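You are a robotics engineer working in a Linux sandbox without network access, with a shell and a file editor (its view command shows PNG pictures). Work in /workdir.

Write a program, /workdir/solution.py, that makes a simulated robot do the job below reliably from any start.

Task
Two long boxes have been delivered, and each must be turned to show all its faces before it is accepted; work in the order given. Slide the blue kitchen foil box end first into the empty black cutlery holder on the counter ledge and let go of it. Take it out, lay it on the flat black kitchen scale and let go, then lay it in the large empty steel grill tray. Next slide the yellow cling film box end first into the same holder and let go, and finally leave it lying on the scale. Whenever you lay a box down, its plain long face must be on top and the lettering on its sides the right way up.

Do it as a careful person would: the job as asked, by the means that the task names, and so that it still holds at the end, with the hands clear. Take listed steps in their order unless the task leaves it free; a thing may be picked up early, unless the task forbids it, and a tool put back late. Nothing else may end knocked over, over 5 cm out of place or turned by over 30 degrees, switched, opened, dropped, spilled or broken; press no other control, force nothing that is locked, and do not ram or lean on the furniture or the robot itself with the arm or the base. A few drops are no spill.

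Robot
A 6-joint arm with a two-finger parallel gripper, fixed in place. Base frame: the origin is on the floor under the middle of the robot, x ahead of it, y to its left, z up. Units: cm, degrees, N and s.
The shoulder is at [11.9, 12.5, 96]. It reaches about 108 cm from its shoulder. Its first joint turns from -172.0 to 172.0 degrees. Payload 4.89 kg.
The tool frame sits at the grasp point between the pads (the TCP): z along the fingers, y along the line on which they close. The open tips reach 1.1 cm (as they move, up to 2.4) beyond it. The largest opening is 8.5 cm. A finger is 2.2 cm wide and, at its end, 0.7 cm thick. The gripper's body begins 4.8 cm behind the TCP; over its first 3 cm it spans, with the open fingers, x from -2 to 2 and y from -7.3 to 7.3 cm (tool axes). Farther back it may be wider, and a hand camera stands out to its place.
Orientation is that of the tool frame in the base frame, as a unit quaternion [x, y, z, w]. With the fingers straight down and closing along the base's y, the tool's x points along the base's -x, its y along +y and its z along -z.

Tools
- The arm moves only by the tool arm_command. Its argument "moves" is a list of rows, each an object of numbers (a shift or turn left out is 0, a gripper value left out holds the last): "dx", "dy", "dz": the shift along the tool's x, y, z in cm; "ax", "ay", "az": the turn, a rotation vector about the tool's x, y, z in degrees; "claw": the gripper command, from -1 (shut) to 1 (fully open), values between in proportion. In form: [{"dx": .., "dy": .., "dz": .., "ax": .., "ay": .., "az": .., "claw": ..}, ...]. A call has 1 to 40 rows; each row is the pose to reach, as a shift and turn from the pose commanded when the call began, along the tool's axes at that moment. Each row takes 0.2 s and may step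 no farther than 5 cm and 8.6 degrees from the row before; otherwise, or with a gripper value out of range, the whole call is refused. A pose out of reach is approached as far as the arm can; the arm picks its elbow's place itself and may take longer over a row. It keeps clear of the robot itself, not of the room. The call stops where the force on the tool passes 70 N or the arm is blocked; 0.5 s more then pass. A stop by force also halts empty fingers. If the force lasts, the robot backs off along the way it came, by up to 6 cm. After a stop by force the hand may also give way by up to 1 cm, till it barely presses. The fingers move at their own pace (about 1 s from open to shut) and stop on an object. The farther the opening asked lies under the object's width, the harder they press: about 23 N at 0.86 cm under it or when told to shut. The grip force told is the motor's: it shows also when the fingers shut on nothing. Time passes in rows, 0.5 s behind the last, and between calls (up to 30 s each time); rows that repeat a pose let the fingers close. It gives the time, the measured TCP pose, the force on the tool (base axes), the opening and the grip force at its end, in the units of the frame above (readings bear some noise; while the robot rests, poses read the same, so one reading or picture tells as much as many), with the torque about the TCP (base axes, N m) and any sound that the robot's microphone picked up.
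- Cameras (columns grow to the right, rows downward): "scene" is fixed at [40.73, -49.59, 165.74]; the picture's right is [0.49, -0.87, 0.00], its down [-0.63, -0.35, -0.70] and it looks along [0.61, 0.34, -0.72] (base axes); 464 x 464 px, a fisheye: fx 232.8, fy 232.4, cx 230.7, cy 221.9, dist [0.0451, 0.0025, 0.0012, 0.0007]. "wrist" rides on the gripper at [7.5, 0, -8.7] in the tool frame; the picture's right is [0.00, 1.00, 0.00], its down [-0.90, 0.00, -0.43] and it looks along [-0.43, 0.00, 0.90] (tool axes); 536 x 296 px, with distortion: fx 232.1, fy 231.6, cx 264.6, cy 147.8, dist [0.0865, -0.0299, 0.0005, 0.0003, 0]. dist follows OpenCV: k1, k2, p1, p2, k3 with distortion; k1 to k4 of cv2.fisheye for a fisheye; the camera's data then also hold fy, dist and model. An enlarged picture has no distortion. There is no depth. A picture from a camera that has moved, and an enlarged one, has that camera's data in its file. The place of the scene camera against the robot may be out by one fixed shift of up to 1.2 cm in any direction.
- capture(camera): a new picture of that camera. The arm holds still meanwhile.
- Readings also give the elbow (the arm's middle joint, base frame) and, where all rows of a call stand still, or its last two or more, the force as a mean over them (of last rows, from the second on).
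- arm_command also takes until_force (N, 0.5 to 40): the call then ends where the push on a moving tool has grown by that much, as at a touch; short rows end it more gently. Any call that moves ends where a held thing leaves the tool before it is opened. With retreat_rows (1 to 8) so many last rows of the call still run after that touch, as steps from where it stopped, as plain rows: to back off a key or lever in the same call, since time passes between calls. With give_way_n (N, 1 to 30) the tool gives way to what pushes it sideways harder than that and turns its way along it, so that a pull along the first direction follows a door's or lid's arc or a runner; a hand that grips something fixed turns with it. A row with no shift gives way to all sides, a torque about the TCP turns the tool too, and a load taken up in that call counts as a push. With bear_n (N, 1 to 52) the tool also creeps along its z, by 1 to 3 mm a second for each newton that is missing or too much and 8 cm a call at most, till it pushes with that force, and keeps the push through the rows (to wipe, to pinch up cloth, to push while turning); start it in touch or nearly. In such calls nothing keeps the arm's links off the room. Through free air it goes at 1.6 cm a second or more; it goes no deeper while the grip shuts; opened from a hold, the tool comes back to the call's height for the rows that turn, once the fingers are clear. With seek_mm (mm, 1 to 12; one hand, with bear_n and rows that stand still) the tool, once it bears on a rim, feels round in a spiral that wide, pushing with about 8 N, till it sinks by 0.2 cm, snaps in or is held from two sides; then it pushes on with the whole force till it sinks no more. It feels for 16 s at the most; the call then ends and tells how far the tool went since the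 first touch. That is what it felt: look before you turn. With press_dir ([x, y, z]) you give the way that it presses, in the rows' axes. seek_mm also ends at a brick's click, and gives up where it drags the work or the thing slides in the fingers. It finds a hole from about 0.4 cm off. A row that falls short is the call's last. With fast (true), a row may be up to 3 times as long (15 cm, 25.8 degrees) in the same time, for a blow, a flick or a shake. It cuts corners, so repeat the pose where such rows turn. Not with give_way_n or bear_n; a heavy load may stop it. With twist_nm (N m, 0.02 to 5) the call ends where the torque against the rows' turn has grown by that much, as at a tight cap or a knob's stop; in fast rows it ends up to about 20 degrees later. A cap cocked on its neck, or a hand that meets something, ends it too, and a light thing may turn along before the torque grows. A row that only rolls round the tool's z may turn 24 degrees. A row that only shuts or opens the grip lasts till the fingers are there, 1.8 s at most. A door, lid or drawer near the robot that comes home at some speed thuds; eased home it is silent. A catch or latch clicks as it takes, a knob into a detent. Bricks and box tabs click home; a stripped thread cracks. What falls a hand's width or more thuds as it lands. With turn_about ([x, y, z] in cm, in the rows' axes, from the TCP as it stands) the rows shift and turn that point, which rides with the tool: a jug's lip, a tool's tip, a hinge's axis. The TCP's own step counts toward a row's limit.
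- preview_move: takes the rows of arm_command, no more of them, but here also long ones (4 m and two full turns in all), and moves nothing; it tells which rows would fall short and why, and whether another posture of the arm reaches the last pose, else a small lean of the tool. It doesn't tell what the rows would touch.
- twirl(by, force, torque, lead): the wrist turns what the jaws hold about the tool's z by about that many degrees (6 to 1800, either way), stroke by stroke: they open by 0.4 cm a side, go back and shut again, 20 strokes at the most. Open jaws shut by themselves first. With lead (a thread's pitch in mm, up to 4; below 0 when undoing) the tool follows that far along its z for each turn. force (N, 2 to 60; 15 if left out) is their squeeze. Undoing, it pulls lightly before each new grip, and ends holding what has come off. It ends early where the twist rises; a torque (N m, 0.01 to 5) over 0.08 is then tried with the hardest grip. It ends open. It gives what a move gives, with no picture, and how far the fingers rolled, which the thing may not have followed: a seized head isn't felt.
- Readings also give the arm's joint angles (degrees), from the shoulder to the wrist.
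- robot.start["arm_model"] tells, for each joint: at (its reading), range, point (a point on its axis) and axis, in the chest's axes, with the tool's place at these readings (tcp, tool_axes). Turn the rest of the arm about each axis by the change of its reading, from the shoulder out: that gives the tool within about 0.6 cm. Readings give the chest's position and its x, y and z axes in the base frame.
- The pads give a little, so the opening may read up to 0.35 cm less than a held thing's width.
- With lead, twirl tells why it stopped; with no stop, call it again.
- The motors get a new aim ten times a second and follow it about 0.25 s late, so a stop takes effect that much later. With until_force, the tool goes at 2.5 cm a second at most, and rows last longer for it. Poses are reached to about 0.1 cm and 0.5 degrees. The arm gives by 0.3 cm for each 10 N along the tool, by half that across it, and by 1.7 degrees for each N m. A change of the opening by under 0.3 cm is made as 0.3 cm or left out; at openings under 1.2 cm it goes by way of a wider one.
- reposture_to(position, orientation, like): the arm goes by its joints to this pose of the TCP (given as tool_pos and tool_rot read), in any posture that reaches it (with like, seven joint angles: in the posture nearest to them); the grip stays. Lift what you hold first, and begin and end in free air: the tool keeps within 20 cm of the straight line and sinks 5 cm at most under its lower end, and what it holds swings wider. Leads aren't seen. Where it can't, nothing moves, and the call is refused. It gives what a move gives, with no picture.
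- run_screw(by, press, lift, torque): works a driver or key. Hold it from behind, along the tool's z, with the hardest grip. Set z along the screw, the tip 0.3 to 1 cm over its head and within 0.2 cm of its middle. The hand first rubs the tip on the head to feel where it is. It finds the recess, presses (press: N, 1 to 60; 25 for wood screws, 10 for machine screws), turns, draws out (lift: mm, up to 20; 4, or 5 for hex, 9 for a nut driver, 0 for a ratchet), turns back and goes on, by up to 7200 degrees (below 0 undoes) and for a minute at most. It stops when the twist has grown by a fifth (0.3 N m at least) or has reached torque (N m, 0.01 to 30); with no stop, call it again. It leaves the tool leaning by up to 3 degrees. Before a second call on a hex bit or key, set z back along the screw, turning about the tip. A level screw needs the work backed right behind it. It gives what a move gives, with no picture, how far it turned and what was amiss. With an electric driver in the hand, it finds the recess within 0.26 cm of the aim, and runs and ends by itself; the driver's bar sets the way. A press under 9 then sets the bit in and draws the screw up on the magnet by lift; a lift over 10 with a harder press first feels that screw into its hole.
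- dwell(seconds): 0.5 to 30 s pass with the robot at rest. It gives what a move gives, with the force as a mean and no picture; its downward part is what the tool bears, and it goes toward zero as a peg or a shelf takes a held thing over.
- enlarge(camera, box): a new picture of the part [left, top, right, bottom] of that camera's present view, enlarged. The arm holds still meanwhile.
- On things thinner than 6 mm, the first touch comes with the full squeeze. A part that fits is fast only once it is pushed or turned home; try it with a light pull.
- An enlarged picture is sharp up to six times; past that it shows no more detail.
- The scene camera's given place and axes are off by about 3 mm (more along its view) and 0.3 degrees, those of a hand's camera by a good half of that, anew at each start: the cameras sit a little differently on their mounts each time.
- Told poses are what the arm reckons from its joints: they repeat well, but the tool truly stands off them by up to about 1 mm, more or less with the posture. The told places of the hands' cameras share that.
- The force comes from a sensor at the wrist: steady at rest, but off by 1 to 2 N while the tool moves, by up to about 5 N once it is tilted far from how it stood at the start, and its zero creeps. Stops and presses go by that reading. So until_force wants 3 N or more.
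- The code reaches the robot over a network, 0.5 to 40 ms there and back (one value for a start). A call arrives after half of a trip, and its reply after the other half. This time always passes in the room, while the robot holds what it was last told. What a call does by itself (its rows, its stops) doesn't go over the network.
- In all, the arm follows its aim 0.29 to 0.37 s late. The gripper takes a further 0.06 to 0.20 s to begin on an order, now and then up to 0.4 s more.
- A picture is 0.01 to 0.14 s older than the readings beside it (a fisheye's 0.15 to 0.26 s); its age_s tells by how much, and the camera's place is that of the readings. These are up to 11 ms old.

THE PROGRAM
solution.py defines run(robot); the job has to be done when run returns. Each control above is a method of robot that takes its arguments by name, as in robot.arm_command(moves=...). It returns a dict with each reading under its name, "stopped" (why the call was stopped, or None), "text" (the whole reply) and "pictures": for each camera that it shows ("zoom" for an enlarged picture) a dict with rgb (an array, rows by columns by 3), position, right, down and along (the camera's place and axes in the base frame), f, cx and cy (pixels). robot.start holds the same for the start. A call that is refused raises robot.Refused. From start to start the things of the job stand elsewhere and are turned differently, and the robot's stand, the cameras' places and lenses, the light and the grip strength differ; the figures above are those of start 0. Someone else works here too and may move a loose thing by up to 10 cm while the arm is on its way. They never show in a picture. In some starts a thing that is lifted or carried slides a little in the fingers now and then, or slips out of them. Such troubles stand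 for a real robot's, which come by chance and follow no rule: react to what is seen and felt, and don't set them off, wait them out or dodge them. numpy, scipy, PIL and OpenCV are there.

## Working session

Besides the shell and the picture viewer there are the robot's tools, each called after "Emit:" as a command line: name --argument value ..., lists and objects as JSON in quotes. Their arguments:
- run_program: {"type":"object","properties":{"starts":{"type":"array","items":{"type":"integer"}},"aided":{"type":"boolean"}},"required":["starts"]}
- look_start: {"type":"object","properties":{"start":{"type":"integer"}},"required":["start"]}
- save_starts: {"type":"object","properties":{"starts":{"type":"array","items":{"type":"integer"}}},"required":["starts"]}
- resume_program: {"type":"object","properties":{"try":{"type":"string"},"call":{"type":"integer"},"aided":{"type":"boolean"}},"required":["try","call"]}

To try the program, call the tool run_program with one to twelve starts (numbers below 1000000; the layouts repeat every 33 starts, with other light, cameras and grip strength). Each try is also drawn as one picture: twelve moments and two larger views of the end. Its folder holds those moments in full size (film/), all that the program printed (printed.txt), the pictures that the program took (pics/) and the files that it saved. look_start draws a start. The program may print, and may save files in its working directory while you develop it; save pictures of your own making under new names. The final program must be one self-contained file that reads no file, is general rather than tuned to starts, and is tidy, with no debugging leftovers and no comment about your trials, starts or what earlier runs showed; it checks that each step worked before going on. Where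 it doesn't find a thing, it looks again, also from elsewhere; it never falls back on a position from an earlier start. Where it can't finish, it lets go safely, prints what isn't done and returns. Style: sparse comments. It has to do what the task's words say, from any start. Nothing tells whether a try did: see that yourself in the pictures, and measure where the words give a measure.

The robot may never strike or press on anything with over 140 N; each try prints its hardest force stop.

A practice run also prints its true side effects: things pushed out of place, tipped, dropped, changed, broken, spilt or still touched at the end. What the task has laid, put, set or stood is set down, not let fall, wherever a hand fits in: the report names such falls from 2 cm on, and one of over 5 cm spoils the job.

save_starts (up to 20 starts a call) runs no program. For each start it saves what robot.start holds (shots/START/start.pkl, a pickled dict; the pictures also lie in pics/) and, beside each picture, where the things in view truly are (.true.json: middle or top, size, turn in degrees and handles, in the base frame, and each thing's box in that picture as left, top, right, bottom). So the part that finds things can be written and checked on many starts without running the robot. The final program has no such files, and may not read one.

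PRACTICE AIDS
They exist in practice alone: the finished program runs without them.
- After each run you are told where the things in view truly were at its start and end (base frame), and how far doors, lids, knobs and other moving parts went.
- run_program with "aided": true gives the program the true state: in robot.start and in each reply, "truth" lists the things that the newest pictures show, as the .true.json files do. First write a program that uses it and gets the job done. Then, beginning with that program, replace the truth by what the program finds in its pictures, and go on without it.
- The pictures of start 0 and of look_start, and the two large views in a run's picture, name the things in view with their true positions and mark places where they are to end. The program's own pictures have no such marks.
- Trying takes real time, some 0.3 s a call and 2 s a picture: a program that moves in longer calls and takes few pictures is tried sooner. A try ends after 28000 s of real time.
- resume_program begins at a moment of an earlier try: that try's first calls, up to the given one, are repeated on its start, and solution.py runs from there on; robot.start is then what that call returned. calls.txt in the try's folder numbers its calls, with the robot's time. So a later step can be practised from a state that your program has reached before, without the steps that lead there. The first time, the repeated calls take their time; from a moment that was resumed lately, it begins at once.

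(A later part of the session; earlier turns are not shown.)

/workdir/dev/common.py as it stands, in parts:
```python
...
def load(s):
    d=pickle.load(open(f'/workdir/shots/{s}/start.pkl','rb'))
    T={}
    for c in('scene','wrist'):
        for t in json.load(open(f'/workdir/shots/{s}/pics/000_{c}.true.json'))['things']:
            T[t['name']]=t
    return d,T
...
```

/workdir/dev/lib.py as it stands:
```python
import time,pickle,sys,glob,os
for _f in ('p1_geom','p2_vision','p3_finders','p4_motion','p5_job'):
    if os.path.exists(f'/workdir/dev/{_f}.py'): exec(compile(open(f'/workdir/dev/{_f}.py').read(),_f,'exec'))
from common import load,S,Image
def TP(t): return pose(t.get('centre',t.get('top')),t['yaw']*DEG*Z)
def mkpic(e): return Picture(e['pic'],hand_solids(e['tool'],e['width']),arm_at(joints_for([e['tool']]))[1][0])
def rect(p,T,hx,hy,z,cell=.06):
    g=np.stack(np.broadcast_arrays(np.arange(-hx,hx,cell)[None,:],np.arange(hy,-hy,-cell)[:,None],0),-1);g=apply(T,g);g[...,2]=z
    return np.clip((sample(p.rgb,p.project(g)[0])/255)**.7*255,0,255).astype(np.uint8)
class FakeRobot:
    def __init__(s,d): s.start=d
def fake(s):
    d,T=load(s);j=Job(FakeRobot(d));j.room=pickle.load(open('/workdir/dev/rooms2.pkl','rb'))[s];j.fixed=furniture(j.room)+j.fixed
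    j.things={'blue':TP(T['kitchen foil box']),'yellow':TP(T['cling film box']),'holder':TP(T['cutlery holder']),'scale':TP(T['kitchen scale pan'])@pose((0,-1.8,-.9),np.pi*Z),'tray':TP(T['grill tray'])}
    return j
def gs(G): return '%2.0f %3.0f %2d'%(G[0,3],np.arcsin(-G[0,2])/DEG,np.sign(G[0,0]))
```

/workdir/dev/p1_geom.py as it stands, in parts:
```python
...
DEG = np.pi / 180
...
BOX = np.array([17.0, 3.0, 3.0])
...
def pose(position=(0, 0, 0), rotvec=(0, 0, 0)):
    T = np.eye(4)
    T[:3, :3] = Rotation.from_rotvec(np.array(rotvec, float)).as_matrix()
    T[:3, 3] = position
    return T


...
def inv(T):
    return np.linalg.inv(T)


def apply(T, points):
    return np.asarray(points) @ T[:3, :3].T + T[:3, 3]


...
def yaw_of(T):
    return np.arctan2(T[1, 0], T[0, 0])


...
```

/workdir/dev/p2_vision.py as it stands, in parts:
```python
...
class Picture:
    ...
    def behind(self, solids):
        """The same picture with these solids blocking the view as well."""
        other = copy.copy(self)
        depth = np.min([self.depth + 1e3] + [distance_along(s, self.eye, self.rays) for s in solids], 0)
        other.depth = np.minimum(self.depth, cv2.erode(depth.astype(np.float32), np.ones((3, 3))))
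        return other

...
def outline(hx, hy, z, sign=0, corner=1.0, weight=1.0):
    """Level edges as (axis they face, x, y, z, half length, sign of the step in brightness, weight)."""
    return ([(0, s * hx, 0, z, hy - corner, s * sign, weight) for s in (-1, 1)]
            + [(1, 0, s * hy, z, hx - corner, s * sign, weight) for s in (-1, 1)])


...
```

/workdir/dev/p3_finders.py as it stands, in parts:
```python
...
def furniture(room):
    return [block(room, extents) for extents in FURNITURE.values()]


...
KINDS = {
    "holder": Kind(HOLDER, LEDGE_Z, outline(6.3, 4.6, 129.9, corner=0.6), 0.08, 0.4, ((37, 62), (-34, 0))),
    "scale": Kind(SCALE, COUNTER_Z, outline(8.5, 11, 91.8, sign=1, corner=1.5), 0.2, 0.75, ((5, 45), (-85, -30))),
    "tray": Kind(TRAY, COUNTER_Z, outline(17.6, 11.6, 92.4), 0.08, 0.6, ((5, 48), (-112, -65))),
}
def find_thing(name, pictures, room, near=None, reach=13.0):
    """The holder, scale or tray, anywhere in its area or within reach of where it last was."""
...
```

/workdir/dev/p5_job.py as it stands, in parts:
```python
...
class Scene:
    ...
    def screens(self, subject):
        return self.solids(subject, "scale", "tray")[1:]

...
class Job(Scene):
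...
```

View /workdir/dev/a.png

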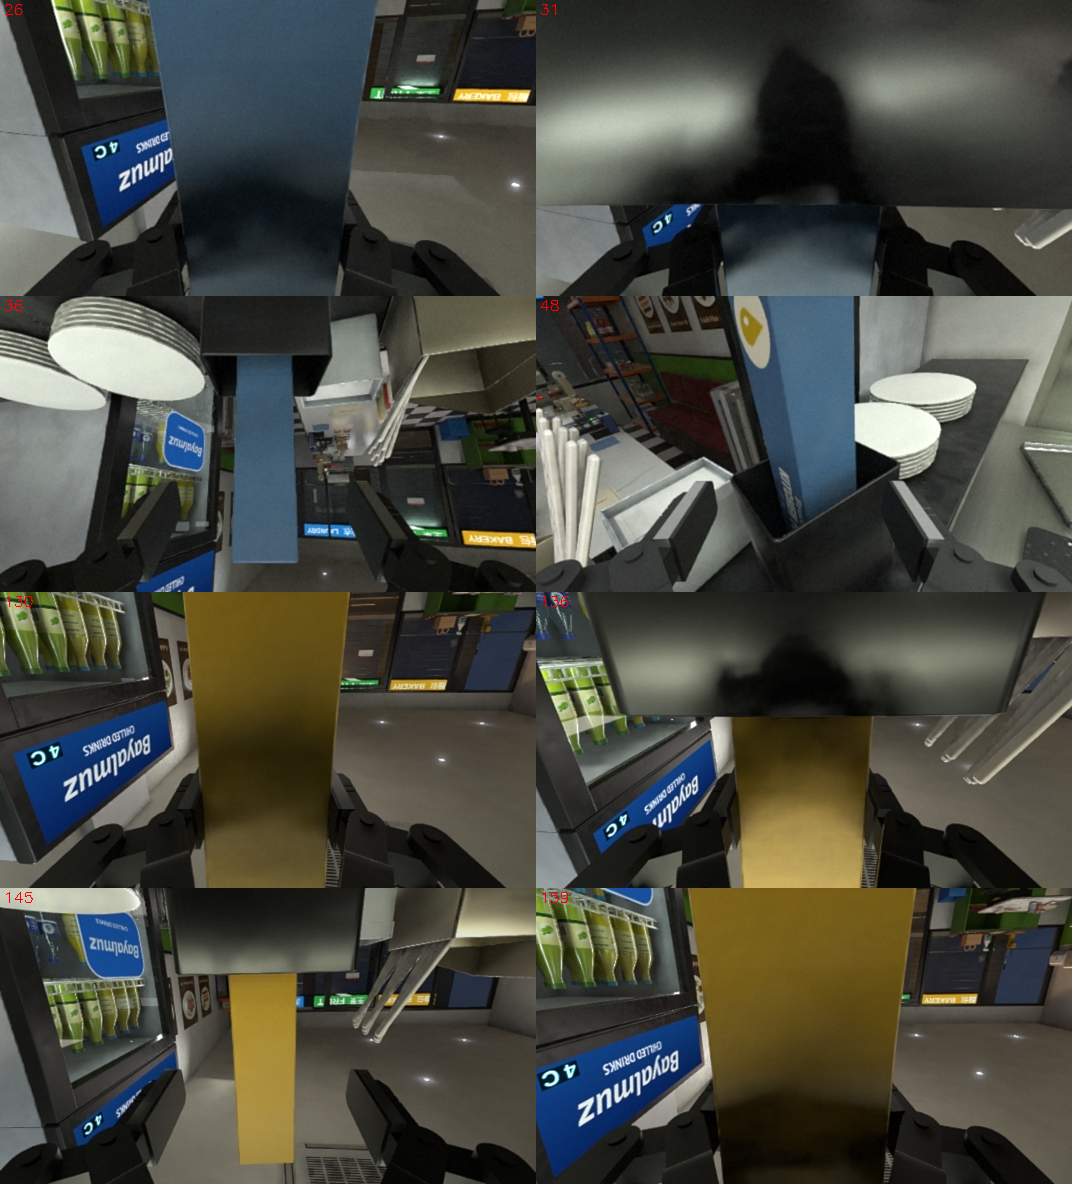

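```bash
cd /workdir; for s in 3 10 20; do echo == $s; grep -B5 -A2 '!! reach\|!! pick\|!! slide\|!! locate\|!! put' runs/012_start$s/trace.txt | grep -v "faces\|located" | cut -c1-135 | head -22; done; echo == 28; sed -n '/DONE blue scale/,/DONE blue tray/p' runs/012_start28/trace.txt | grep -v "faces\|located"| cut -c1-118 | head -42; sed -n '/picked yellow/,/lower/p' runs/012_start22/trace.txt | grep "find holder" | head -5
```

```text
== 3
   find blue [16] s0.79 v0.69 err 0.08 -0.11 0.00 yaw -0.2 tilt 0/0.0
  recheck err 0.01 -0.10 0.00 yaw -0.2 tilt 0/0.0
     [18] [32.61, 13.55, 97.09] [-0.8, 0.5, 1.9] 8.53 0.3 stopped in row 10: the force on the tool changed by as much as was ask []
  !! pick the hand met something on its way to the blue box
   find blue [23] s0.77 v0.96 err -0.09 -0.02 0.00 yaw -0.1 tilt 0/0.0
   find blue [23, 25] s0.80 v1.92 err 0.01 0.03 0.00 yaw 0.0 tilt 0/0.0
== 10
   find blue [18] s0.66 v0.55 err -0.46 0.20 0.00 yaw 0.2 tilt 0/0.0
  recheck err -0.01 0.19 0.22 yaw 0.4 tilt 0/-2.3
  grip 5.30 5.87 24.1
     [23] [35.26, 10.37, 100.61] [1.0, 0.7, 0.0] 4.97 0.0 stopped in row 8: the held thing left the tool; the commanded pose is  []
  !! pick the box could not be lifted
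   find blue [28] s0.47 v0.58 err 0.01 0.28 0.00 yaw -0.4 tilt 0/0.0
   find blue [28, 30] s0.65 v1.62 err -0.02 0.38 0.00 yaw -0.3 tilt 0/0.0
--
   find yellow [120] s0.67 v0.44 err 4.91 -0.08 0.00 yaw 0.3 tilt 0/0.0
  recheck err -0.70 -0.07 0.00 yaw 0.4 tilt 0/0.0
     [122] [55.43, 5.89, 97.33] [2.2, 0.7, 3.6] 8.53 0.1 stopped in row 10: the force on the tool changed by as much as was ask []
  !! pick the hand met something on its way to the yellow box
   find yellow [127] s0.70 v0.63 err -0.43 0.10 0.00 yaw -1.5 tilt 0/0.0
   find yellow [127, 129] s0.63 v1.34 err -0.42 -0.08 0.00 yaw -0.6 tilt 0/0.0
== 20
   find blue [16] s0.81 v0.69 err -0.34 -0.01 0.00 yaw -0.6 tilt 0/0.0
  recheck err -0.11 -0.01 0.00 yaw -0.5 tilt 0/0.0
     [18] [49.8, 15.03, 97.29] [1.0, 0.1, 1.3] 8.52 0.6 stopped in row 9: the force on the tool changed by as much as was aske []
  !! pick the hand met something on its way to the blue box
   find blue [23] s0.80 v0.82 err -0.20 -0.03 0.00 yaw 0.1 tilt 0/0.0
   find blue [23, 25] s0.75 v1.78 err -0.16 -0.07 0.00 yaw 0.1 tilt 0/0.0
--
  recheck err -0.00 -0.05 0.00 yaw 0.6 tilt 0/0.0
  grip 5.00 5.88 19.6
  in hand [132] off 1.0 depth 1.42 pitch 18.4 side -1 err 0.04 -0.21 -0.70 yaw 0.7 tilt 0/-1.3
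 picked yellow off 1.0 depth 2.16 pitch 20.0 side -1 t=1081
     [133] [54.02, 15.47, 131.23] [-1.9, -1.4, -0.8] 5.0 0.1 stopped in row 19: the held thing left the tool; the commanded pose is ['h
  !! locate the arm was stopped on its way
   find yellow [138] s0.87 v0.83 err -0.10 -0.25 0.00 yaw -0.1 tilt 90/0.0
   find yellow [138, 140] s0.84 v1.71 err -0.03 -0.18 0.00 yaw 0.1 tilt 90/0.0
== 28
DONE blue scale [67]
   find tray [69] s0.60 v1.00 err 0.52 0.14 0.05 yaw -0.5 tilt 0/0.0
   find tray [69, 71] s0.63 v1.00 err 0.12 0.14 0.05 yaw -1.0 tilt 0/0.0
   find blue [73] s0.81 v0.61 err -2.18 -0.15 0.00 yaw 0.2 tilt 0/0.0
  recheck err -0.02 -0.16 0.00 yaw 0.1 tilt 0/0.0
  grip 5.00 5.62 19.4
  in hand [79] off -1.0 depth 1.69 pitch 30.3 side -1 err -0.06 -0.06 -0.02 yaw 0.1 tilt 0/-0.1
 picked blue off -1.0 depth 1.79 pitch 30.0 side -1 t=660
  in hand [81] off -1.0 depth 1.69 pitch 30.3 side -1 err -0.01 -0.08 0.02 yaw -0.1 tilt 64/58.0
   find tray [81] s0.53 v0.61 err 2.42 -0.28 0.05 yaw -0.5 tilt 0/0.0
  in hand [83] off -1.0 depth 1.69 pitch 30.3 side -1 err -0.01 -0.09 -0.01 yaw 0.3 tilt 75/71.1
   find tray [81, 83] s0.55 v0.83 err 2.48 -0.06 0.05 yaw 0.8 tilt 0/0.0
  in hand [86] off -1.0 depth 1.43 pitch 28.6 side -1 err 0.02 -0.21 -0.30 yaw -0.4 tilt 0/-1.7
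     [89] [55.82, -62.0, 96.03] [-0.9, 0.8, -4.9] 5.66 20.2 stopped in row 10: the force on the tool changed by as muc
     [90] [55.78, -62.03, 95.82] [-0.8, 1.0, -1.8] 5.66 19.3 stopped in row 6: the force on the tool changed by as muc
  lower True 0.85
  in hand [91] off -1.0 depth 1.28 pitch 30.4 side -1 err -0.10 -0.15 -0.35 yaw -0.4 tilt 4/2.3
  !! put the box did not seat at the tray
  in hand [95] off -0.9 depth 1.43 pitch 32.1 side -1 err -0.07 -0.21 -0.15 yaw 0.1 tilt 65/59.6
   find tray [95] s0.58 v0.69 err 2.60 -0.19 0.05 yaw -0.7 tilt 0/0.0
  in hand [97] off -0.9 depth 1.43 pitch 32.1 side -1 err -0.10 -0.25 -0.16 yaw -0.2 tilt 77/72.7
   find tray [95, 97] s0.59 v0.83 err 0.10 0.00 0.05 yaw 0.3 tilt 0/0.0
  in hand [99] off -0.9 depth 1.43 pitch 32.1 side -1 err 0.00 -0.19 -0.20 yaw 0.6 tilt 76/72.0
   find tray [97, 99] s0.51 v0.86 err 3.69 -0.21 0.05 yaw 1.1 tilt 0/0.0
  in hand [101] off -0.9 depth 1.43 pitch 32.1 side -1 err -0.10 -0.16 -0.16 yaw -0.2 tilt 66/59.8
   find tray [99, 101] s0.59 v0.82 err 0.19 0.10 0.05 yaw 0.6 tilt 0/0.0
  in hand [103] off -0.9 depth 1.43 pitch 32.1 side -1 err -0.10 -0.23 -0.20 yaw 0.4 tilt 66/59.6
   find tray [101, 103] s0.61 v0.89 err 2.29 0.00 0.05 yaw 0.6 tilt 0/0.0
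  in hand [105] off -0.9 depth 1.43 pitch 32.1 side -1 err -0.02 -0.22 -0.17 yaw -0.0 tilt 76/72.1
   find tray [103, 105] s0.61 v0.86 err 0.19 0.00 0.05 yaw 0.6 tilt 0/0.0
  in hand [107] off -0.9 depth 1.43 pitch 32.1 side -1 err -0.02 -0.21 -0.19 yaw 0.4 tilt 77/72.6
   find tray [105, 107] s0.50 v0.86 err 3.79 -0.14 0.05 yaw 1.4 tilt 0/0.0
  in hand [109] off -0.9 depth 1.43 pitch 32.1 side -1 err -0.03 -0.23 -0.17 yaw 0.5 tilt 66/59.7
   find tray [107, 109] s0.53 v0.79 err 0.18 2.58 0.05 yaw -0.4 tilt 0/0.0
  !! locate the tray was not found
  in hand [111] off -0.9 depth 1.43 pitch 32.1 side -1 err -0.07 -0.27 -0.14 yaw 0.6 tilt 66/59.4
   find tray [111] s0.59 v0.75 err 2.47 -0.06 0.05 yaw 0.6 tilt 0/0.0
  in hand [113] off -0.9 depth 1.43 pitch 32.1 side -1 err -0.09 -0.18 -0.18 yaw -0.3 tilt 77/72.5
   find tray [111, 113] s0.63 v0.98 err 0.17 -0.06 0.05 yaw 0.6 tilt 0/0.0
  in hand [115] off -0.9 depth 1.43 pitch 32.1 side -1 err -0.03 -0.22 -0.23 yaw 0.3 tilt 77/72.4
   find tray [113, 115] s0.50 v0.87 err 3.76 -0.27 0.05 yaw 1.4 tilt 0/0.0
  in hand [117] off -0.9 depth 1.43 pitch 32.1 side -1 err -0.11 -0.19 -0.20 yaw 0.0 tilt 66/59.7
   find holder [120] s0.67 v0.64 err -0.13 0.31 0.00 yaw -5.1 tilt 0/0.0
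   find holder [120, 122] s0.82 v1.00 err -0.01 0.12 0.00 yaw -0.8 tilt 0/0.0
   find holder [122, 124] s0.70 v0.78 err 0.10 0.22 0.00 yaw 3.8 tilt 0/0.0
   find holder [124, 126] s0.79 v1.00 err -0.21 0.02 0.00 yaw -0.5 tilt 0/0.0
   find holder [126, 128] s0.77 v1.00 err -0.31 0.22 0.00 yaw -0.5 tilt 0/0.0
```

```bash
cd /workdir; python3 - <<'E'
import pickle
for s,n in((3,'kitchen foil box'),(20,'kitchen foil box'),(10,'cling film box')):
    L=pickle.load(open(f'runs/012_start{s}/log.pkl','rb'))['log']
    print(s,[(e['n'],e['truth'][n]['centre'][:2],e['truth'][n]['yaw']) for e in L if e['n'] in ((16,23) if s!=10 else (120,127))])
E
grep "picked\|DONE\|slid\| put\|!!\|left the" runs/012_start3/trace.txt | cut -c1-120;  echo; sed -n '/left the tool/,$p' runs/012_start20/trace.txt | grep "picked\|DONE\|slid\| put\|!!\|faces" | cut -c1-120; for s in 0 1 24 27 28; do grep -h "plan_slide" runs/012_start$s/trace.txt | cut -c1-150; done; grep -h "recheck" runs/012_*/trace.txt | grep err | awk '{print $3,$4,$5}' | sort -k2 -g | sed -n '1,3p;$p'
```

```text
3 [(16, [32.6, 12.2], 95.0), (23, [34.3, 17.9], 95.0)]
20 [(16, [48.3, 16.4], -42.0), (23, [45.8, 9.1], -44.0)]
10 [(120, [61.1, 6.1], -179.0), (127, [55.7, 13.5], -180.0)]
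  !! pick the hand met something on its way to the blue box
 picked blue off 1.0 depth 2.40 pitch 5.0 side -1 t=298
 put holder yaw 90
DONE blue holder [57]
 picked blue off 1.0 depth 1.98 pitch 25.0 side -1 t=540
 put scale yaw 0
 picked blue off 0.0 depth 2.40 pitch 10.0 side -1 t=736
 put scale yaw 0
DONE blue scale [109]
 picked blue off 1.0 depth 2.32 pitch 15.0 side 1 t=961
 put tray yaw -27
DONE blue tray [146]
 picked yellow off -1.0 depth 1.36 pitch -40.0 side 1 t=1275
 put holder yaw -90
DONE yellow holder [173]
 picked yellow off -1.0 depth 2.40 pitch -10.0 side 1 t=1483
 put scale yaw 0
 picked yellow off 0.0 depth 2.40 pitch -10.0 side 1 t=1700
 put scale yaw 0
DONE yellow scale [222]
DONE blue tray [226]

  !! locate the arm was stopped on its way
  faces [ 2. -2. -2. -2.] up -0.0
 picked yellow off 1.0 depth 2.32 pitch 15.0 side -1 t=1192
 put holder yaw 0
  faces [0. 0. 0. 0.] up -0.0
DONE yellow holder [164]
 picked yellow off 1.0 depth 2.32 pitch 15.0 side 1 t=1421
 put scale yaw 0
  faces [ 1. -1. -1. -1.] up 1.0
DONE yellow scale [187]
  faces [ 1. -1. -1. -1.] up 1.0
DONE blue tray [191]
 plan_slide (array([ 1.5, -0. ,  1. ]), array([-0.42,  0.  , -0.91]), array([  2.5, -12.8,   0. ]), True)
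 plan_slide (array([-0. , -5.9,  3. ]), array([-0.  , -0.64, -0.77]), array([-9.9, -3.4,  0. ]), False)
 plan_slide (array([-4.5,  0. ,  0.6]), array([ 0.,  0., -1.]), array([-0.2, -5. ,  0. ]), True)
 plan_slide (array([-4. , -5.8,  3.5]), array([-0.  , -0.87, -0.5 ]), array([-9.7,  3.9,  0. ]), False)
 plan_slide (array([-6. ,  0. ,  1.9]), array([ 0.71,  0.  , -0.71]), array([-12.2,  -4.5,   0. ]), True)
-0.20 -0.98 0.00
-0.65 -0.39 0.00
0.16 -0.31 0.00
0.07 1.19 0.13
```

```bash
cd /workdir; sed -n '/DONE blue holder/,/DONE blue scale/p' runs/012_start3/trace.txt | grep "hand\|located blue\|grip\|recheck\|lower" | head -9| cut -c1-120;  sed -n '/DONE yellow holder/,/DONE yellow scale/p' runs/012_start3/trace.txt | grep "hand\|located yel\|grip\|recheck\|lower" | head -8| cut -c1-120; cat > dev/ev.py <<'E'
from lib import *
import re
NAMES={'blue':'kitchen foil box','yellow':'cling film box','holder':'cutlery holder','scale':'kitchen scale pan','tray':'grill tray'}
def cases(name,pat='012*'):
    for d in sorted(glob.glob('/workdir/runs/'+pat)):
        if not os.path.exists(d+'/log.pkl'): continue
        D=pickle.load(open(d+'/log.pkl','rb'));L={e['n']:e for e in D['log']}
        for m in re.finditer(r'find %s \[([\d, ]+)\] s([\d.-]+)'%name,open(d+'/trace.txt').read()):
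            es=[L[int(n)] for n in m.group(1).split(',')]
            if len(es)>2 or NAMES[name] not in es[-1]['truth']: continue
            ps=[]
            for e in es:
                j=Job(FakeRobot(dict(tool_pos=[0,0,0],tool_rot=[0,0,0,1])));j.room=D['room'];j.fixed=furniture(j.room)+j.fixed;j.things=e['things'];j.held=e['held'];j.grasp=e['grasp'];j.cast=D['cast']
                p=mkpic(e).behind(j.screens(name))
                if j.held: p=p.behind([(e['tool']@inv(j.grasp),BOX+.4)])
                ps.append(p)
            yield d[-7:].split('start')[-1],es,ps,j,es[-1]['truth'][NAMES[name]]
def err(name,T,t):
    c=np.array(t.get('centre',t.get('top')),float)
    if name=='scale': c=apply(pose(c,t['yaw']*DEG*Z),(0,-1.8,-.9))
    return (*((T[:3,3]-c)@T[:3,:3])[:2],(yaw_of(T)/DEG-t['yaw']+90)%180-90)
E
cat > dev/t14.py <<'E'
from ev import *
import lib
name=sys.argv[1];C=list(cases(name));K=KINDS[name]
V={'tray':[K.edges,K.edges+outline(17.5,11.5,90.3,weight=.7),K.edges+outline(17.3,11.3,90.4,corner=1.5,weight=1)],
   'holder':[K.edges,K.edges+outline(6.3,4.6,115.1,corner=.6,weight=.3)],'scale':[K.edges]}[name]
for v in V:
    KINDS[name]=K._replace(edges=v);R=[]
    for s,es,ps,j,t in C:
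        f=find_thing(name,ps,j.room,es[-1]['things'].get(name));R.append((*err(name,f.pose,t),f.score,len(es),j.held is not None,int(s)))
    R=np.array(R);bad=np.hypot(R[:,0],R[:,1])>.9
    print(len(R),'bad',bad.sum(),'bad scores',R[bad,3].round(2),R[bad,6],'good min/med',R[~bad,3].min().round(2),np.median(R[~bad,3]).round(2),'rms',np.sqrt((R[~bad,:3]**2).mean(0)).round(2),'max',abs(R[~bad,:3]).max(0).round(2))
E
cd dev; python3 t14.py tray; python3 t14.py holder; python3 t14.py scale
```

```text
  recheck err -0.08 0.03 -1.39 yaw 0.6 tilt 90/74.9
  grip 5.04 6.23 18.4
  in hand [69] off 1.0 depth 2.73 pitch 7.9 side -1 err 3.30 0.08 0.11 yaw -0.5 tilt 88/88.1
  in hand [71] off 1.0 depth 2.73 pitch 7.9 side -1 err 3.32 -0.07 0.24 yaw -0.2 tilt 31/-8.3
  in hand [73] off 1.0 depth 2.49 pitch 12.8 side -1 err 3.39 -0.01 0.22 yaw 0.6 tilt 7/5.1
  lower True 0.21
  in hand [77] off 1.0 depth 2.49 pitch 12.8 side -1 err 3.38 0.02 0.15 yaw 0.3 tilt 0/-0.4
  located blue err 0.04 -0.05 0.00 yaw 0.2 tilt 0/0.0
  recheck err 0.04 -0.02 0.00 yaw 0.0 tilt 0/0.0
  recheck err -0.00 -0.18 -0.97 yaw 4.3 tilt 90/-86.6
  grip 5.04 6.35 18.2
  in hand [181] off -1.0 depth 2.63 pitch -1.4 side 1 err -3.26 -0.08 0.01 yaw -1.3 tilt 88/-84.8
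  in hand [183] off -1.0 depth 2.67 pitch -2.9 side 1 err -3.39 -0.06 0.12 yaw -0.8 tilt 32/12.3
  in hand [185] off -1.0 depth 2.67 pitch -2.9 side 1 err -3.36 -0.02 0.14 yaw -0.1 tilt 2/0.3
  lower True 0.35
  in hand [189] off -0.9 depth 2.32 pitch -0.0 side 1 err -3.33 -0.05 0.02 yaw 0.5 tilt 1/2.9
  located yellow err 0.13 -0.05 0.00 yaw 0.1 tilt 0/0.0
55 bad 19 bad scores [0.58 0.39 0.46 0.53 0.55 0.57 0.56 0.51 0.61 0.5  0.53 0.59 0.5  0.59
 0.58 0.58 0.32 0.45 0.36] [ 1. 20. 20. 28. 28. 28. 28. 28. 28. 28. 28. 28. 28. 28. 28.  3.  3.  3.
  3.] good min/med 0.39 0.62 rms [0.36 0.22 0.76] max [0.87 0.68 1.5 ]
55 bad 4 bad scores [0.32 0.42 0.31 0.53] [20. 20.  3.  3.] good min/med 0.38 0.58 rms [0.24 0.28 0.64] max [0.47 0.76 1.29]
55 bad 5 bad scores [0.32 0.41 0.31 0.5  0.51] [20. 20.  3.  3.  3.] good min/med 0.38 0.59 rms [0.23 0.25 0.74] max [0.5  0.76 2.5 ]
52 bad 3 bad scores [0.67 0.69 0.35] [10. 10. 28.] good min/med 0.61 0.73 rms [0.29 0.26 1.55] max [0.86 0.69 4.58]
52 bad 3 bad scores [0.62 0.56 0.32] [10. 20. 28.] good min/med 0.53 0.64 rms [0.28 0.29 1.48] max [0.75 0.89 4.58]
45 bad 2 bad scores [0.37 0.39] [10. 10.] good min/med 0.31 0.52 rms [0.26 0.23 0.86] max [0.66 0.78 3.21]
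```

```bash
cd /workdir; cat dev/build.sh; wc -l dev/p*.py; cat dev/p5_job.py
```

```text
cd /workdir/dev; cat p1_geom.py p2_vision.py p3_finders.py p4_motion.py p5_job.py > ../solution.py
[ "$1" = dev ] && cat wrap.py >> ../solution.py
python3 -m py_compile ../solution.py && echo built
  216 dev/p1_geom.py
  122 dev/p2_vision.py
  206 dev/p3_finders.py
  233 dev/p4_motion.py
  501 dev/p5_job.py
 1278 total


# ---------------------------------------------------------------- where a box can rest

HALF_SIZES = {"blue": BOX, "yellow": BOX, "holder": HOLDER, "scale": SCALE, "tray": TRAY}
PAN, TARE_BUTTON = np.array([0, -1.8, 0.9]), np.array([-5.4, 8.6, 1.2])
TRAY_FLOOR, HOLDER_FLOOR = -0.85, -7.1
OPEN_SPOT = np.array([15.0, -28.0, COUNTER_Z + BOX[2]])
HALF_TURN = pose(rotvec=np.pi * Z)


def upright(box):
    return abs(box[2, 0]) > 0.7


def resting_poses(place, T):
    """Box poses at a place that stands at T, each with a cost."""
    if place == "holder":
        return [(T @ pose((0, 0, HOLDER_FLOOR + BOX[0]), turn * DEG * Z) @ pose(rotvec=end * DEG * Y), 0)
                for turn in range(0, 360, 90) for end in (-90, 90)]
    if place == "tray":
        # The box is almost as long as the tray; it has the most play on the diagonal.
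        return [(T @ pose((0, y, TRAY_FLOOR + BOX[2]), (end + turn) * DEG * Z), 0 if turn else 4 + abs(y) / 6)
                for end in (0, 180) for turn, y in ((-27, 0), (27, 0), (0, 0), (0, -3), (0, 3), (0, -6), (0, 6))]
    if place == "scale":
        boxes = [(pose(PAN + BOX[2] * Z, turn * DEG * Z), 2 * np.sin(turn * DEG) ** 2) for turn in range(0, 360, 15)]
        return [(T @ box, cost) for box, cost in boxes if distance_to((box, BOX), TARE_BUTTON) > 3]
    return [(T @ pose((x, y, OPEN_SPOT[2]), turn * DEG * Z), abs(x - OPEN_SPOT[0]) / 10)
            for x in (9, 15, 21) for y in range(-98, -13, 7) for turn in range(0, 360, 30)]


def rests_at(box, place, T):
    """Whether the box is properly in or on a place that stands at T."""
    local = inv(T) @ box
    if place == "holder":
        return upright(box) and (abs(local[:2, 3]) < HOLDER[:2]).all()
    if place == "scale":
        return box[2, 2] > 0.9 and np.linalg.norm((local[:3, 3] - PAN)[:2]) < 3
    return box[2, 2] > 0.9 and (abs(apply(local, SIGNS * BOX)[:, :2]) < TRAY[:2] + 0.6).all()


def box_room(box, solids):
    centres = apply(box, BOX_SPHERES[:, :3])
    return min((distance_to(solid, centres) - BOX_SPHERES[:, 3]).min() for solid in solids)


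def body_points(T, half):
    return apply(T, np.array(list(itertools.product((-1, -0.9, 0, 0.9, 1), (-1, 1), (-0.5, 1)))) * half)


def area_points(room, area, z):
    return apply(room, [(x, y, z) for x in np.linspace(*area[0], 4) for y in np.linspace(*area[1], 4)])


def backed_off(tools, distance):
    return tools @ pose((0, 0, -distance))


def least_lift(box):
    return 2 * HOLDER[2] + 3.5 if upright(box) else 3.0


# ---------------------------------------------------------------- what the robot knows of the room

LEAST_SCORES = {"holder": 0.58, "scale": 0.25, "tray": 0.48, "blue": 0.3, "yellow": 0.3}


class Scene:
    def __init__(self, arm):
        self.arm, self.room, self.cast = arm, None, 0.0
        self.fixed = [block(pose(), extents) for extents in MAST]
        self.things, self.measured, self.fallen = {}, set(), set()
        self.held = self.grasp = None

    def solids(self, *without):
        """The counter, the ledge, and then all else."""
        return self.fixed + [(T, HALF_SIZES[name]) for name, T in self.things.items()
                             if name not in (*without, self.held)]

    def screens(self, subject):
        return self.solids(subject, "scale", "tray")[1:]

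    def space(self):
        solids = self.solids()
        if self.room is not None and "holder" not in self.things:
            solids.append(block(self.room, (*KINDS["holder"].area, (LEDGE_Z, LEDGE_Z + 2 * HOLDER[2]))))
        return Space(solids, 2 * BOX[1], self.grasp) if self.held else Space(solids)

    def go(self, goal):
        """Goes to the tool pose; False if there is no free way."""
        way = find_path(self.space(), self.arm.aim, goal, self.room)
        if way is not None and not self.arm.follow(way, 0.7 if self.held else 1.0):
            raise Setback("the arm was stopped on its way")
        return way is not None

    def views(self, colour, pictures):
        return [(picture, colour_planes(picture, colour, self.cast)) for picture in pictures]

    def picture(self, subject):
        picture = self.arm.picture().behind(self.screens(subject))
        if not self.held:
            return picture
        self.check_grasp(picture)
        return picture.behind([(self.arm.tool @ inv(self.grasp), BOX + 0.4)])

    def check_grasp(self, picture):
        """Measures how far the held box has sunk or tilted in the fingers."""
        if not self.arm.gripping:
            raise Setback("the box is no longer in the fingers")
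        tool, views = self.arm.tool, self.views(self.held, [picture])
        box, spread = tool @ inv(self.grasp), (0, 0.05, 1.3, 0, 5 * DEG, 0)
        fit = fit_box(views, box, spread, up=tool[:3, 2])
        if fit.score < 0.5:
            swung = best_of(fit_box(views, tool @ pose(rotvec=a * DEG * Y) @ inv(self.grasp), spread, up=tool[:3, 2])
                            for a in (-40, -20, 20, 40))
            fit = swung if swung.score > max(fit.score + 0.15, 0.5) else fit
        distance, angle = gap(box, fit.pose)
        if fit.score > 0.4 and (distance > 0.45 or angle > 1.5 * DEG):
            self.grasp = inv(fit.pose) @ tool

    def look(self, points, subject, earlier, screens=()):
        tools = viewpoints(points, self.space(), self.screens(subject) + list(screens), self.arm.aim,
                           self.room[:3, 0], [picture.eye for picture in earlier])
        if not any(self.go(tool) for tool in tools[:6]):
            raise Setback(f"there is no way to a view of the {subject}")
        return self.picture(subject)

    def survey(self):
        arm, pictures = self.arm, []
        start = arm.aim[:3, 3]
        if start[2] < 140:
            arm.line(shifted(arm.aim, (143 - start[2]) * Z), 1.0)
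            arm.line(shifted(arm.aim, start * (1, 1, 0) * min(42 / np.hypot(*start[:2]) - 1, 0)), 1.0)
        order = -1 if np.arctan2(start[1], start[0]) > 10 * DEG else 1
        for turns in ((-35, 10, 55)[::order], (32, -12, -58)):
            for turn in turns:
                if self.go(pose(rotvec=turn * DEG * Z) @ frame((42, 0, 145), -X, -Z)):
                    pictures.append(arm.picture())
            fit = find_room(pictures)
            if fit.score > 0.55:
                break
        else:
            raise Setback("the counter was not found")
        self.room, self.cast = fit.pose, neutral_warmth(pictures, fit.pose)
        self.fixed = furniture(self.room) + self.fixed
        pictures = [picture.behind(self.fixed[1:]) for picture in pictures]
        for name in ("blue", "yellow", "scale", "tray"):
            fit = self.find(name, pictures, None)
            if fit.score > LEAST_SCORES[name]:
                self.things[name] = fit.pose

    def level(self, box):
        """A box lying like this one, at the height of what is under its middle."""
        floor = COUNTER_Z
        for name, top in (("scale", PAN[2]), ("tray", TRAY_FLOOR)):
            if name in self.things and (abs(apply(inv(self.things[name]), box[:3, 3])) < HALF_SIZES[name])[:2].all():
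                floor = self.things[name][2, 3] + top
        return pose((*box[:2, 3], floor + BOX[2]), yaw_of(box) * Z)

    def find(self, name, pictures, guess):
        if name in KINDS:
            return find_thing(name, pictures, self.room, guess)
        views = self.views(name, pictures)
        if guess is not None and upright(guess):
            rough = best_of(fit_box(views, guess, (0, doubt, doubt, 4 * doubt * DEG, 0, 0)) for doubt in (1, 5))
            return fit_box(views, rough.pose, (0, 0.4, 0.4, 2 * DEG, 0.5 * DEG, 0.5 * DEG))
        centre, reach = (apply(self.room, (25, -55, 0)), 60) if guess is None else (guess[:3, 3], 14)
        starts = lying_candidates(views, centre, reach, COUNTER_Z + BOX[2] + 1) + ([] if guess is None else [guess])
        fit = best_of(fit_lying(views, self.level(T)) for T in starts)
        if guess is None:
            return fit
        alike = [fit.pose @ end @ roll for end in (pose(), HALF_TURN) for roll in ROLLS]
        return fit._replace(pose=min(alike, key=lambda T: gap(T, guess)[1]))

    def locate(self, name):
        """Looks until a view confirms where the thing is; searches its whole area when it is not there."""
        guess, pictures = self.things.get(name), []
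        areas = itertools.cycle([(KINDS[name].area, KINDS[name].base + KINDS[name].half[2])] if name in KINDS else
                                [(((0, 55), (y - 45, y)), COUNTER_Z + BOX[2]) for y in (0, -38, -75)])
        for _ in range(8):
            points = area_points(self.room, *next(areas)) if guess is None else body_points(guess, HALF_SIZES[name])
            pictures.append(self.look(points, name, pictures[-3:]))
            fit = self.find(name, pictures[-2:], guess)
            if fit.score < LEAST_SCORES[name]:
                self.measured.discard(name)
                guess = guess if len(pictures) == 1 else None
                continue
            distance, angle = (np.inf, 0) if guess is None else gap(guess, fit.pose)
            if len(pictures) == 1 and name in self.measured and distance < 0.7 and angle < 2 * DEG:
                return
            guess = self.things[name] = fit.pose
            if len(pictures) > 1 and distance < 1.5 and angle < 4 * DEG:
                if name not in KINDS:
                    self.read_faces(name, pictures[-2:])
                self.measured.add(name)
                return
        raise Setback(f"the {name} was not found")

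    def read_faces(self, colour, pictures):
        """Tells from the logos where the plain face is; after a fall it looks until it has seen one."""
        box = self.things[colour]
        for _ in range(3):
            votes = roll_votes(self.views(colour, pictures), box)
            if votes.max() > 0.6 or colour not in self.fallen:
                break
            sides = apply(self.level(box), [(x, y, 0) for x in (-14, -7, 7, 14) for y in (-3, 3)])
            pictures.append(self.look(sides, colour, pictures, [(box, BOX)]))
        if votes.max() > 0.6:
            self.things[colour] = box @ ROLLS[votes.argmax()]
        self.fallen.discard(colour)


# ---------------------------------------------------------------- choosing grasps

def handling_costs(scene, colour, box, grasps):
    """How awkward each grasp is for taking up or putting down the box at this pose."""
    space = Space(scene.solids(colour, "tray"))
    tools, lift = box @ grasps, least_lift(box) * Z
    needed = space.clearance([tools, backed_off(tools, 6.5), shifted(tools, lift), shifted(tools, lift / 2)]).min(0)
    costs = np.where(needed > 0.8, 4 * np.maximum(1.5 - needed, 0), np.inf)
    fine = np.isfinite(costs)
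    wanted = space.clearance([backed_off(tools[fine], 13), shifted(tools[fine], lift + 4 * Z)])
    costs[fine] += 0.4 * np.clip(4 - wanted, 0, 5).sum(0)
    return costs


def plan_move(scene, colour, box, place):
    """The best grasp and resting pose that take the box to the place; None if there are none."""
    if scene.held:
        grasps, costs, starts = scene.grasp[None], np.zeros(1), scene.arm.aim[None]
    else:
        faces = ROLLS if place == "holder" else ROLLS[:1]
        grasps = np.concatenate([roll @ GRASPS for roll in faces])
        costs = np.tile(GRASP_COSTS, len(faces)) + handling_costs(scene, colour, box, grasps)
        keep = np.argsort(costs)[:min(np.isfinite(costs).sum(), 20 if place == "counter" else 200)]
        grasps, costs, starts = grasps[keep], costs[keep], box @ grasps[keep]
    best, least = None, np.inf
    for goal, cost in resting_poses(place, scene.things.get(place, scene.room)):
        room = box_room(goal, scene.solids(colour, place)[2:])
        if room < 1 or not len(grasps):
            continue
        if place == "holder":
            # It should stand with its plain face, or else with a face next to that, within reach.
            cost += min(penalty for roll, penalty in zip(ROLLS, (0, 30, 60, 30))
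                        if penalty == 60 or np.isfinite(handling_costs(scene, colour, goal @ roll, GRASPS[::3])).any())
        travel = np.linalg.norm((joints_for(goal @ grasps) - joints_for(starts)) * JOINT_SWEEP, axis=1)
        total = costs + cost + max(3.5 - room, 0) + handling_costs(scene, colour, goal, grasps) + np.nan_to_num(travel) / 80
        if total.min() < least:
            best, least = (grasps[total.argmin()], goal), total.min()
    return best


def plan_slide(scene, colour, place):
    """A hold, a shift along the counter and whether to grip, that bring a hemmed-in box into the open."""
    box, space = scene.things[colour], Space(scene.solids(colour))
    level, others = scene.level(box), scene.solids(colour)[2:]
    best, least = None, np.inf
    for turn, length in itertools.product(range(0, 360, 45), (5, 9, 13)):
        shift = length * (level @ pose(rotvec=turn * DEG * Z))[:3, 0]
        end = apply(inv(scene.room), level[:3, 3] + shift)
        room = min(box_room(shifted(level, shift * t), others) for t in (0.25, 0.5, 0.75, 1))
        if end[0] < min(8, apply(inv(scene.room), level[:3, 3])[0] - 0.5) or room < min(box_room(level, others), 1) - 0.3:
            continue
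        cost = np.linalg.norm(end - OPEN_SPOT) / 3 + length / 8
        cost += 8 * (plan_move(scene, colour, shifted(box, shift), place) is None)
        holds = [(level @ DRAGS, DRAG_COSTS / 3, shift, True)]
        if turn in (90, 270):
            rakes = (level @ HALF_TURN if turn == 90 else level) @ RAKES
            holds.append((rakes, RAKE_COSTS + 1, shift * (1 + RAKE_GAP / length), False))
        for tools, costs, stroke, grip in holds:
            ends = shifted(tools, stroke)
            free = space.clearance([tools, backed_off(tools, 6.5), shifted(tools, stroke / 2), ends,
                                    backed_off(ends, 6.5)]).min(0)
            total = cost + costs + np.where(free > 0.4, 4 * np.maximum(1.5 - free, 0), np.inf)
            if total.min() < least:
                best, least = (inv(box) @ tools[total.argmin()], stroke, grip), total.min()
    return best


def free_run(space, tool, direction, longest):
    """The tool pose as far along the direction as there is good room."""
    way = np.array([shifted(tool, direction * d) for d in np.arange(0.5, longest + 0.1, 0.5)])
    room = space.clearance(way)
    tight = room < np.minimum(np.maximum.accumulate(room) - 0.3, 2.5)
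    return way[max(np.argmax(tight) - 1, 0) if tight.any() else -1]


# ---------------------------------------------------------------- handling the boxes

class Job(Scene):
    def __init__(self, robot):
        super().__init__(Arm(robot))
        self.squeeze, self.put_at = 5.3, {}

    def stand_off(self, colour, tool):
        return free_run(Space(self.solids(colour, "tray")), backed_off(tool, 6), -tool[:3, 2], 7)

    def raised(self, box):
        return free_run(Space(self.solids()), shifted(box @ self.grasp, (least_lift(box) - 0.5) * Z), Z, 4.5)

    def recheck(self, colour):
        """Looks at the box once more from just before it."""
        box, picture = self.things[colour], self.picture(colour)
        views = self.views(colour, [picture])
        if upright(box):
            close = fit_box(views, box, (0, 0.4, 0.4, 1.5 * DEG, 0.5 * DEG, 0.5 * DEG))
        else:
            close = fit_box(views, box, (0, 0.4, 0, 0, 0, DEG))
            askew = fit_box(views, box, (0, 0.5, 1, 0, 3 * DEG, DEG))
            close = askew if askew.score > max(close.score + 0.06, 0.5) else close
        wide = self.find(colour, [picture], box)
        distance, angle = gap(box, wide.pose)
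        if close.score < 0.15 or wide.score > close.score + 0.06 and (distance > 1.2 or angle > 4 * DEG):
            raise Setback(f"the {colour} box has moved")
        if close.score > 0.45:
            self.things[colour] = close.pose

    def reach_for(self, colour, hold):
        self.measured.discard(colour)
        self.put_at.pop(colour, None)
        if not self.go(self.stand_off(colour, self.things[colour] @ hold)):
            raise Setback(f"there is no way to the {colour} box")
        self.recheck(colour)
        tool = self.things[colour] @ hold
        if not (self.arm.line(backed_off(tool, 5.5)) and self.arm.line(tool, 0.08, until_force=6)):
            raise Setback(f"the hand met something on its way to the {colour} box")

    def grip(self):
        """Shuts the fingers firmly enough to carry the box, but not so hard as to dent it."""
        arm = self.arm
        arm.open_to(self.squeeze)
        for _ in range(2):
            if not arm.gripping:
                raise Setback("the fingers shut on nothing")
            force = arm.reading["grip_force"]
            wanted = max(5.0, arm.width - (arm.width - self.squeeze) * 23 / force)
            if abs(force - 23) < 3 or abs(wanted - self.squeeze) < 0.05:
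                return
            if wanted > self.squeeze - 0.29:
                arm.open_to(arm.width + 0.4)
            self.squeeze = wanted
            arm.open_to(wanted)

    def let_go(self, colour):
        self.arm.open_to(OPEN)
        self.held = self.grasp = None
        self.arm.line(self.stand_off(colour, self.arm.aim), 0.4)

    def slide(self, colour, place):
        plan = plan_slide(self, colour, place)
        if plan is None:
            raise Setback(f"the {colour} box is out of reach")
        hold, stroke, grip = plan
        self.reach_for(colour, hold)
        if grip:
            self.grip()
        before = self.arm.tool
        self.arm.line(shifted(self.arm.aim, stroke), 0.12, until_force=20)
        moved = (self.arm.tool - before)[:3, 3] * (1, 1, 0)
        self.things[colour] = shifted(self.things[colour], moved - unit(moved) * RAKE_GAP * (not grip))
        self.let_go(colour)

    def pick(self, colour, grasp):
        self.reach_for(colour, grasp)
        self.grip()
        box = self.things[colour]
        self.held, self.grasp = colour, inv(box) @ self.arm.tool
        self.lift(box)
        self.picture(colour)
        distance, angle = gap(grasp, self.grasp)
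        if not upright(box) and (distance > 1.2 or angle > 8 * DEG):
            self.put(None, box)
            raise Setback("the box shifted in the fingers and was put back")

    def lift(self, box):
        if not self.arm.line(self.raised(box), 0.3):
            raise Setback("the box could not be lifted")

    def lower(self, goal):
        """Lowers the box until it meets something; False if it meets nothing."""
        arm, last = self.arm, np.inf
        for height, pace in ((2.5, 0.12), (-1.5, 0.05)):
            while not arm.line(shifted(goal, height * Z), pace, until_force=5):
                above = arm.tool[2, 3] - goal[2, 3]
                if above < 0.45 or above > last - 0.4 or not arm.gripping:
                    return True
                last = above
        return False

    def put(self, place, goal):
        arm, colour = self.arm, self.held
        if place is not None:
            if not self.go(self.raised(goal)):
                raise Setback(f"there is no way to the {place}")
            self.picture(colour)
        arm.line(self.raised(goal))
        touched = self.lower(goal @ self.grasp)
        self.picture(colour)
        box = arm.tool @ inv(self.grasp)
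        above, tilted = box[2, 3] - goal[2, 3], place == "tray" and abs(box[2, 0]) > 2.3 * DEG
        if place and (not touched or tilted or above > {"holder": 8, "counter": 4}.get(place, 0.65)):
            if tilted:
                # The high end is on the rim, so the box reaches farther that way than was thought.
                self.grasp = pose((-0.7 * np.sign(box[2, 0]), 0, 0)) @ self.grasp
            self.measured.discard(place)
            self.lift(goal)
            raise Setback(f"the box did not seat at the {place}")
        self.things[colour], self.put_at[colour] = shifted(box, -above * Z), place
        self.let_go(colour)

    def deliver(self, place):
        """Takes the held box to the place; False if its grasp does not allow that."""
        if place in KINDS:
            self.locate(place)
        plan = plan_move(self, self.held, None, place)
        if plan is not None:
            self.put(place, plan[1])
        return plan is not None

    def set_aside(self):
        colour, origin = self.held, self.things[self.held]
        if not self.deliver("counter") and self.go(self.raised(origin)):
            self.put(None, origin)
        self.measured.discard(colour)

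    def advance(self, colour, place):
        """Makes the next move that brings the box nearer to resting at the place."""
        box = self.things[colour]
        by_way_of = "holder" if box[2, 2] < 0.7 else place
        for target in dict.fromkeys((place, by_way_of)):
            if target not in self.measured:
                self.locate(target)
            plan = plan_move(self, colour, box, target)
            if plan is not None:
                self.pick(colour, plan[0])
                self.deliver(target)
                return
        plan = plan_move(self, colour, box, "counter") if upright(box) or self.level(box)[2, 3] > OPEN_SPOT[2] else None
        if plan is None:
            self.slide(colour, by_way_of)
        else:
            self.pick(colour, plan[0])
            self.set_aside()

    def done(self, colour, place):
        for name in HALF_SIZES:
            if name not in self.things:
                self.locate(name)
        if colour not in self.measured:
            self.locate(colour)
        if self.put_at.get(colour) != place:
            return False
        if not rests_at(self.things[colour], place, self.things[place]):
            self.locate(place)
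        return rests_at(self.things[colour], place, self.things[place])

    def recover(self, colour):
        if self.held and self.arm.gripping:
            return
        if self.held:
            self.things[colour] = self.level(self.arm.tool @ inv(self.grasp))
            self.fallen.add(colour)
        self.measured.discard(colour)
        self.let_go(colour)

    def complete(self, colour, place):
        misses = 0
        for _ in range(14):
            try:
                if self.held:
                    misses += 1
                    if misses % 3 == 0 or not self.deliver(place):
                        self.set_aside()
                elif self.done(colour, place):
                    return
                else:
                    self.advance(colour, place)
            except Setback as setback:
                print(f"{colour} box to the {place}: {setback}")
                self.recover(colour)
        raise Setback("too many setbacks")


STEPS = (("blue", "holder"), ("blue", "scale"), ("blue", "tray"), ("yellow", "holder"), ("yellow", "scale"))


def run(robot):
    job, steps = Job(robot), list(STEPS)
    try:
        job.survey()
        while steps:
            job.complete(*steps[0])
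            steps.pop(0)
        steps = [("blue", "tray")]
        job.measured.discard("blue")
        job.complete(*steps[0])
    except Setback as setback:
        print(f"Giving up: {setback}. Not done: " + ", ".join(f"{colour} box to the {place}" for colour, place in steps))
        with contextlib.suppress(Setback):
            if job.held:
                job.set_aside()
```

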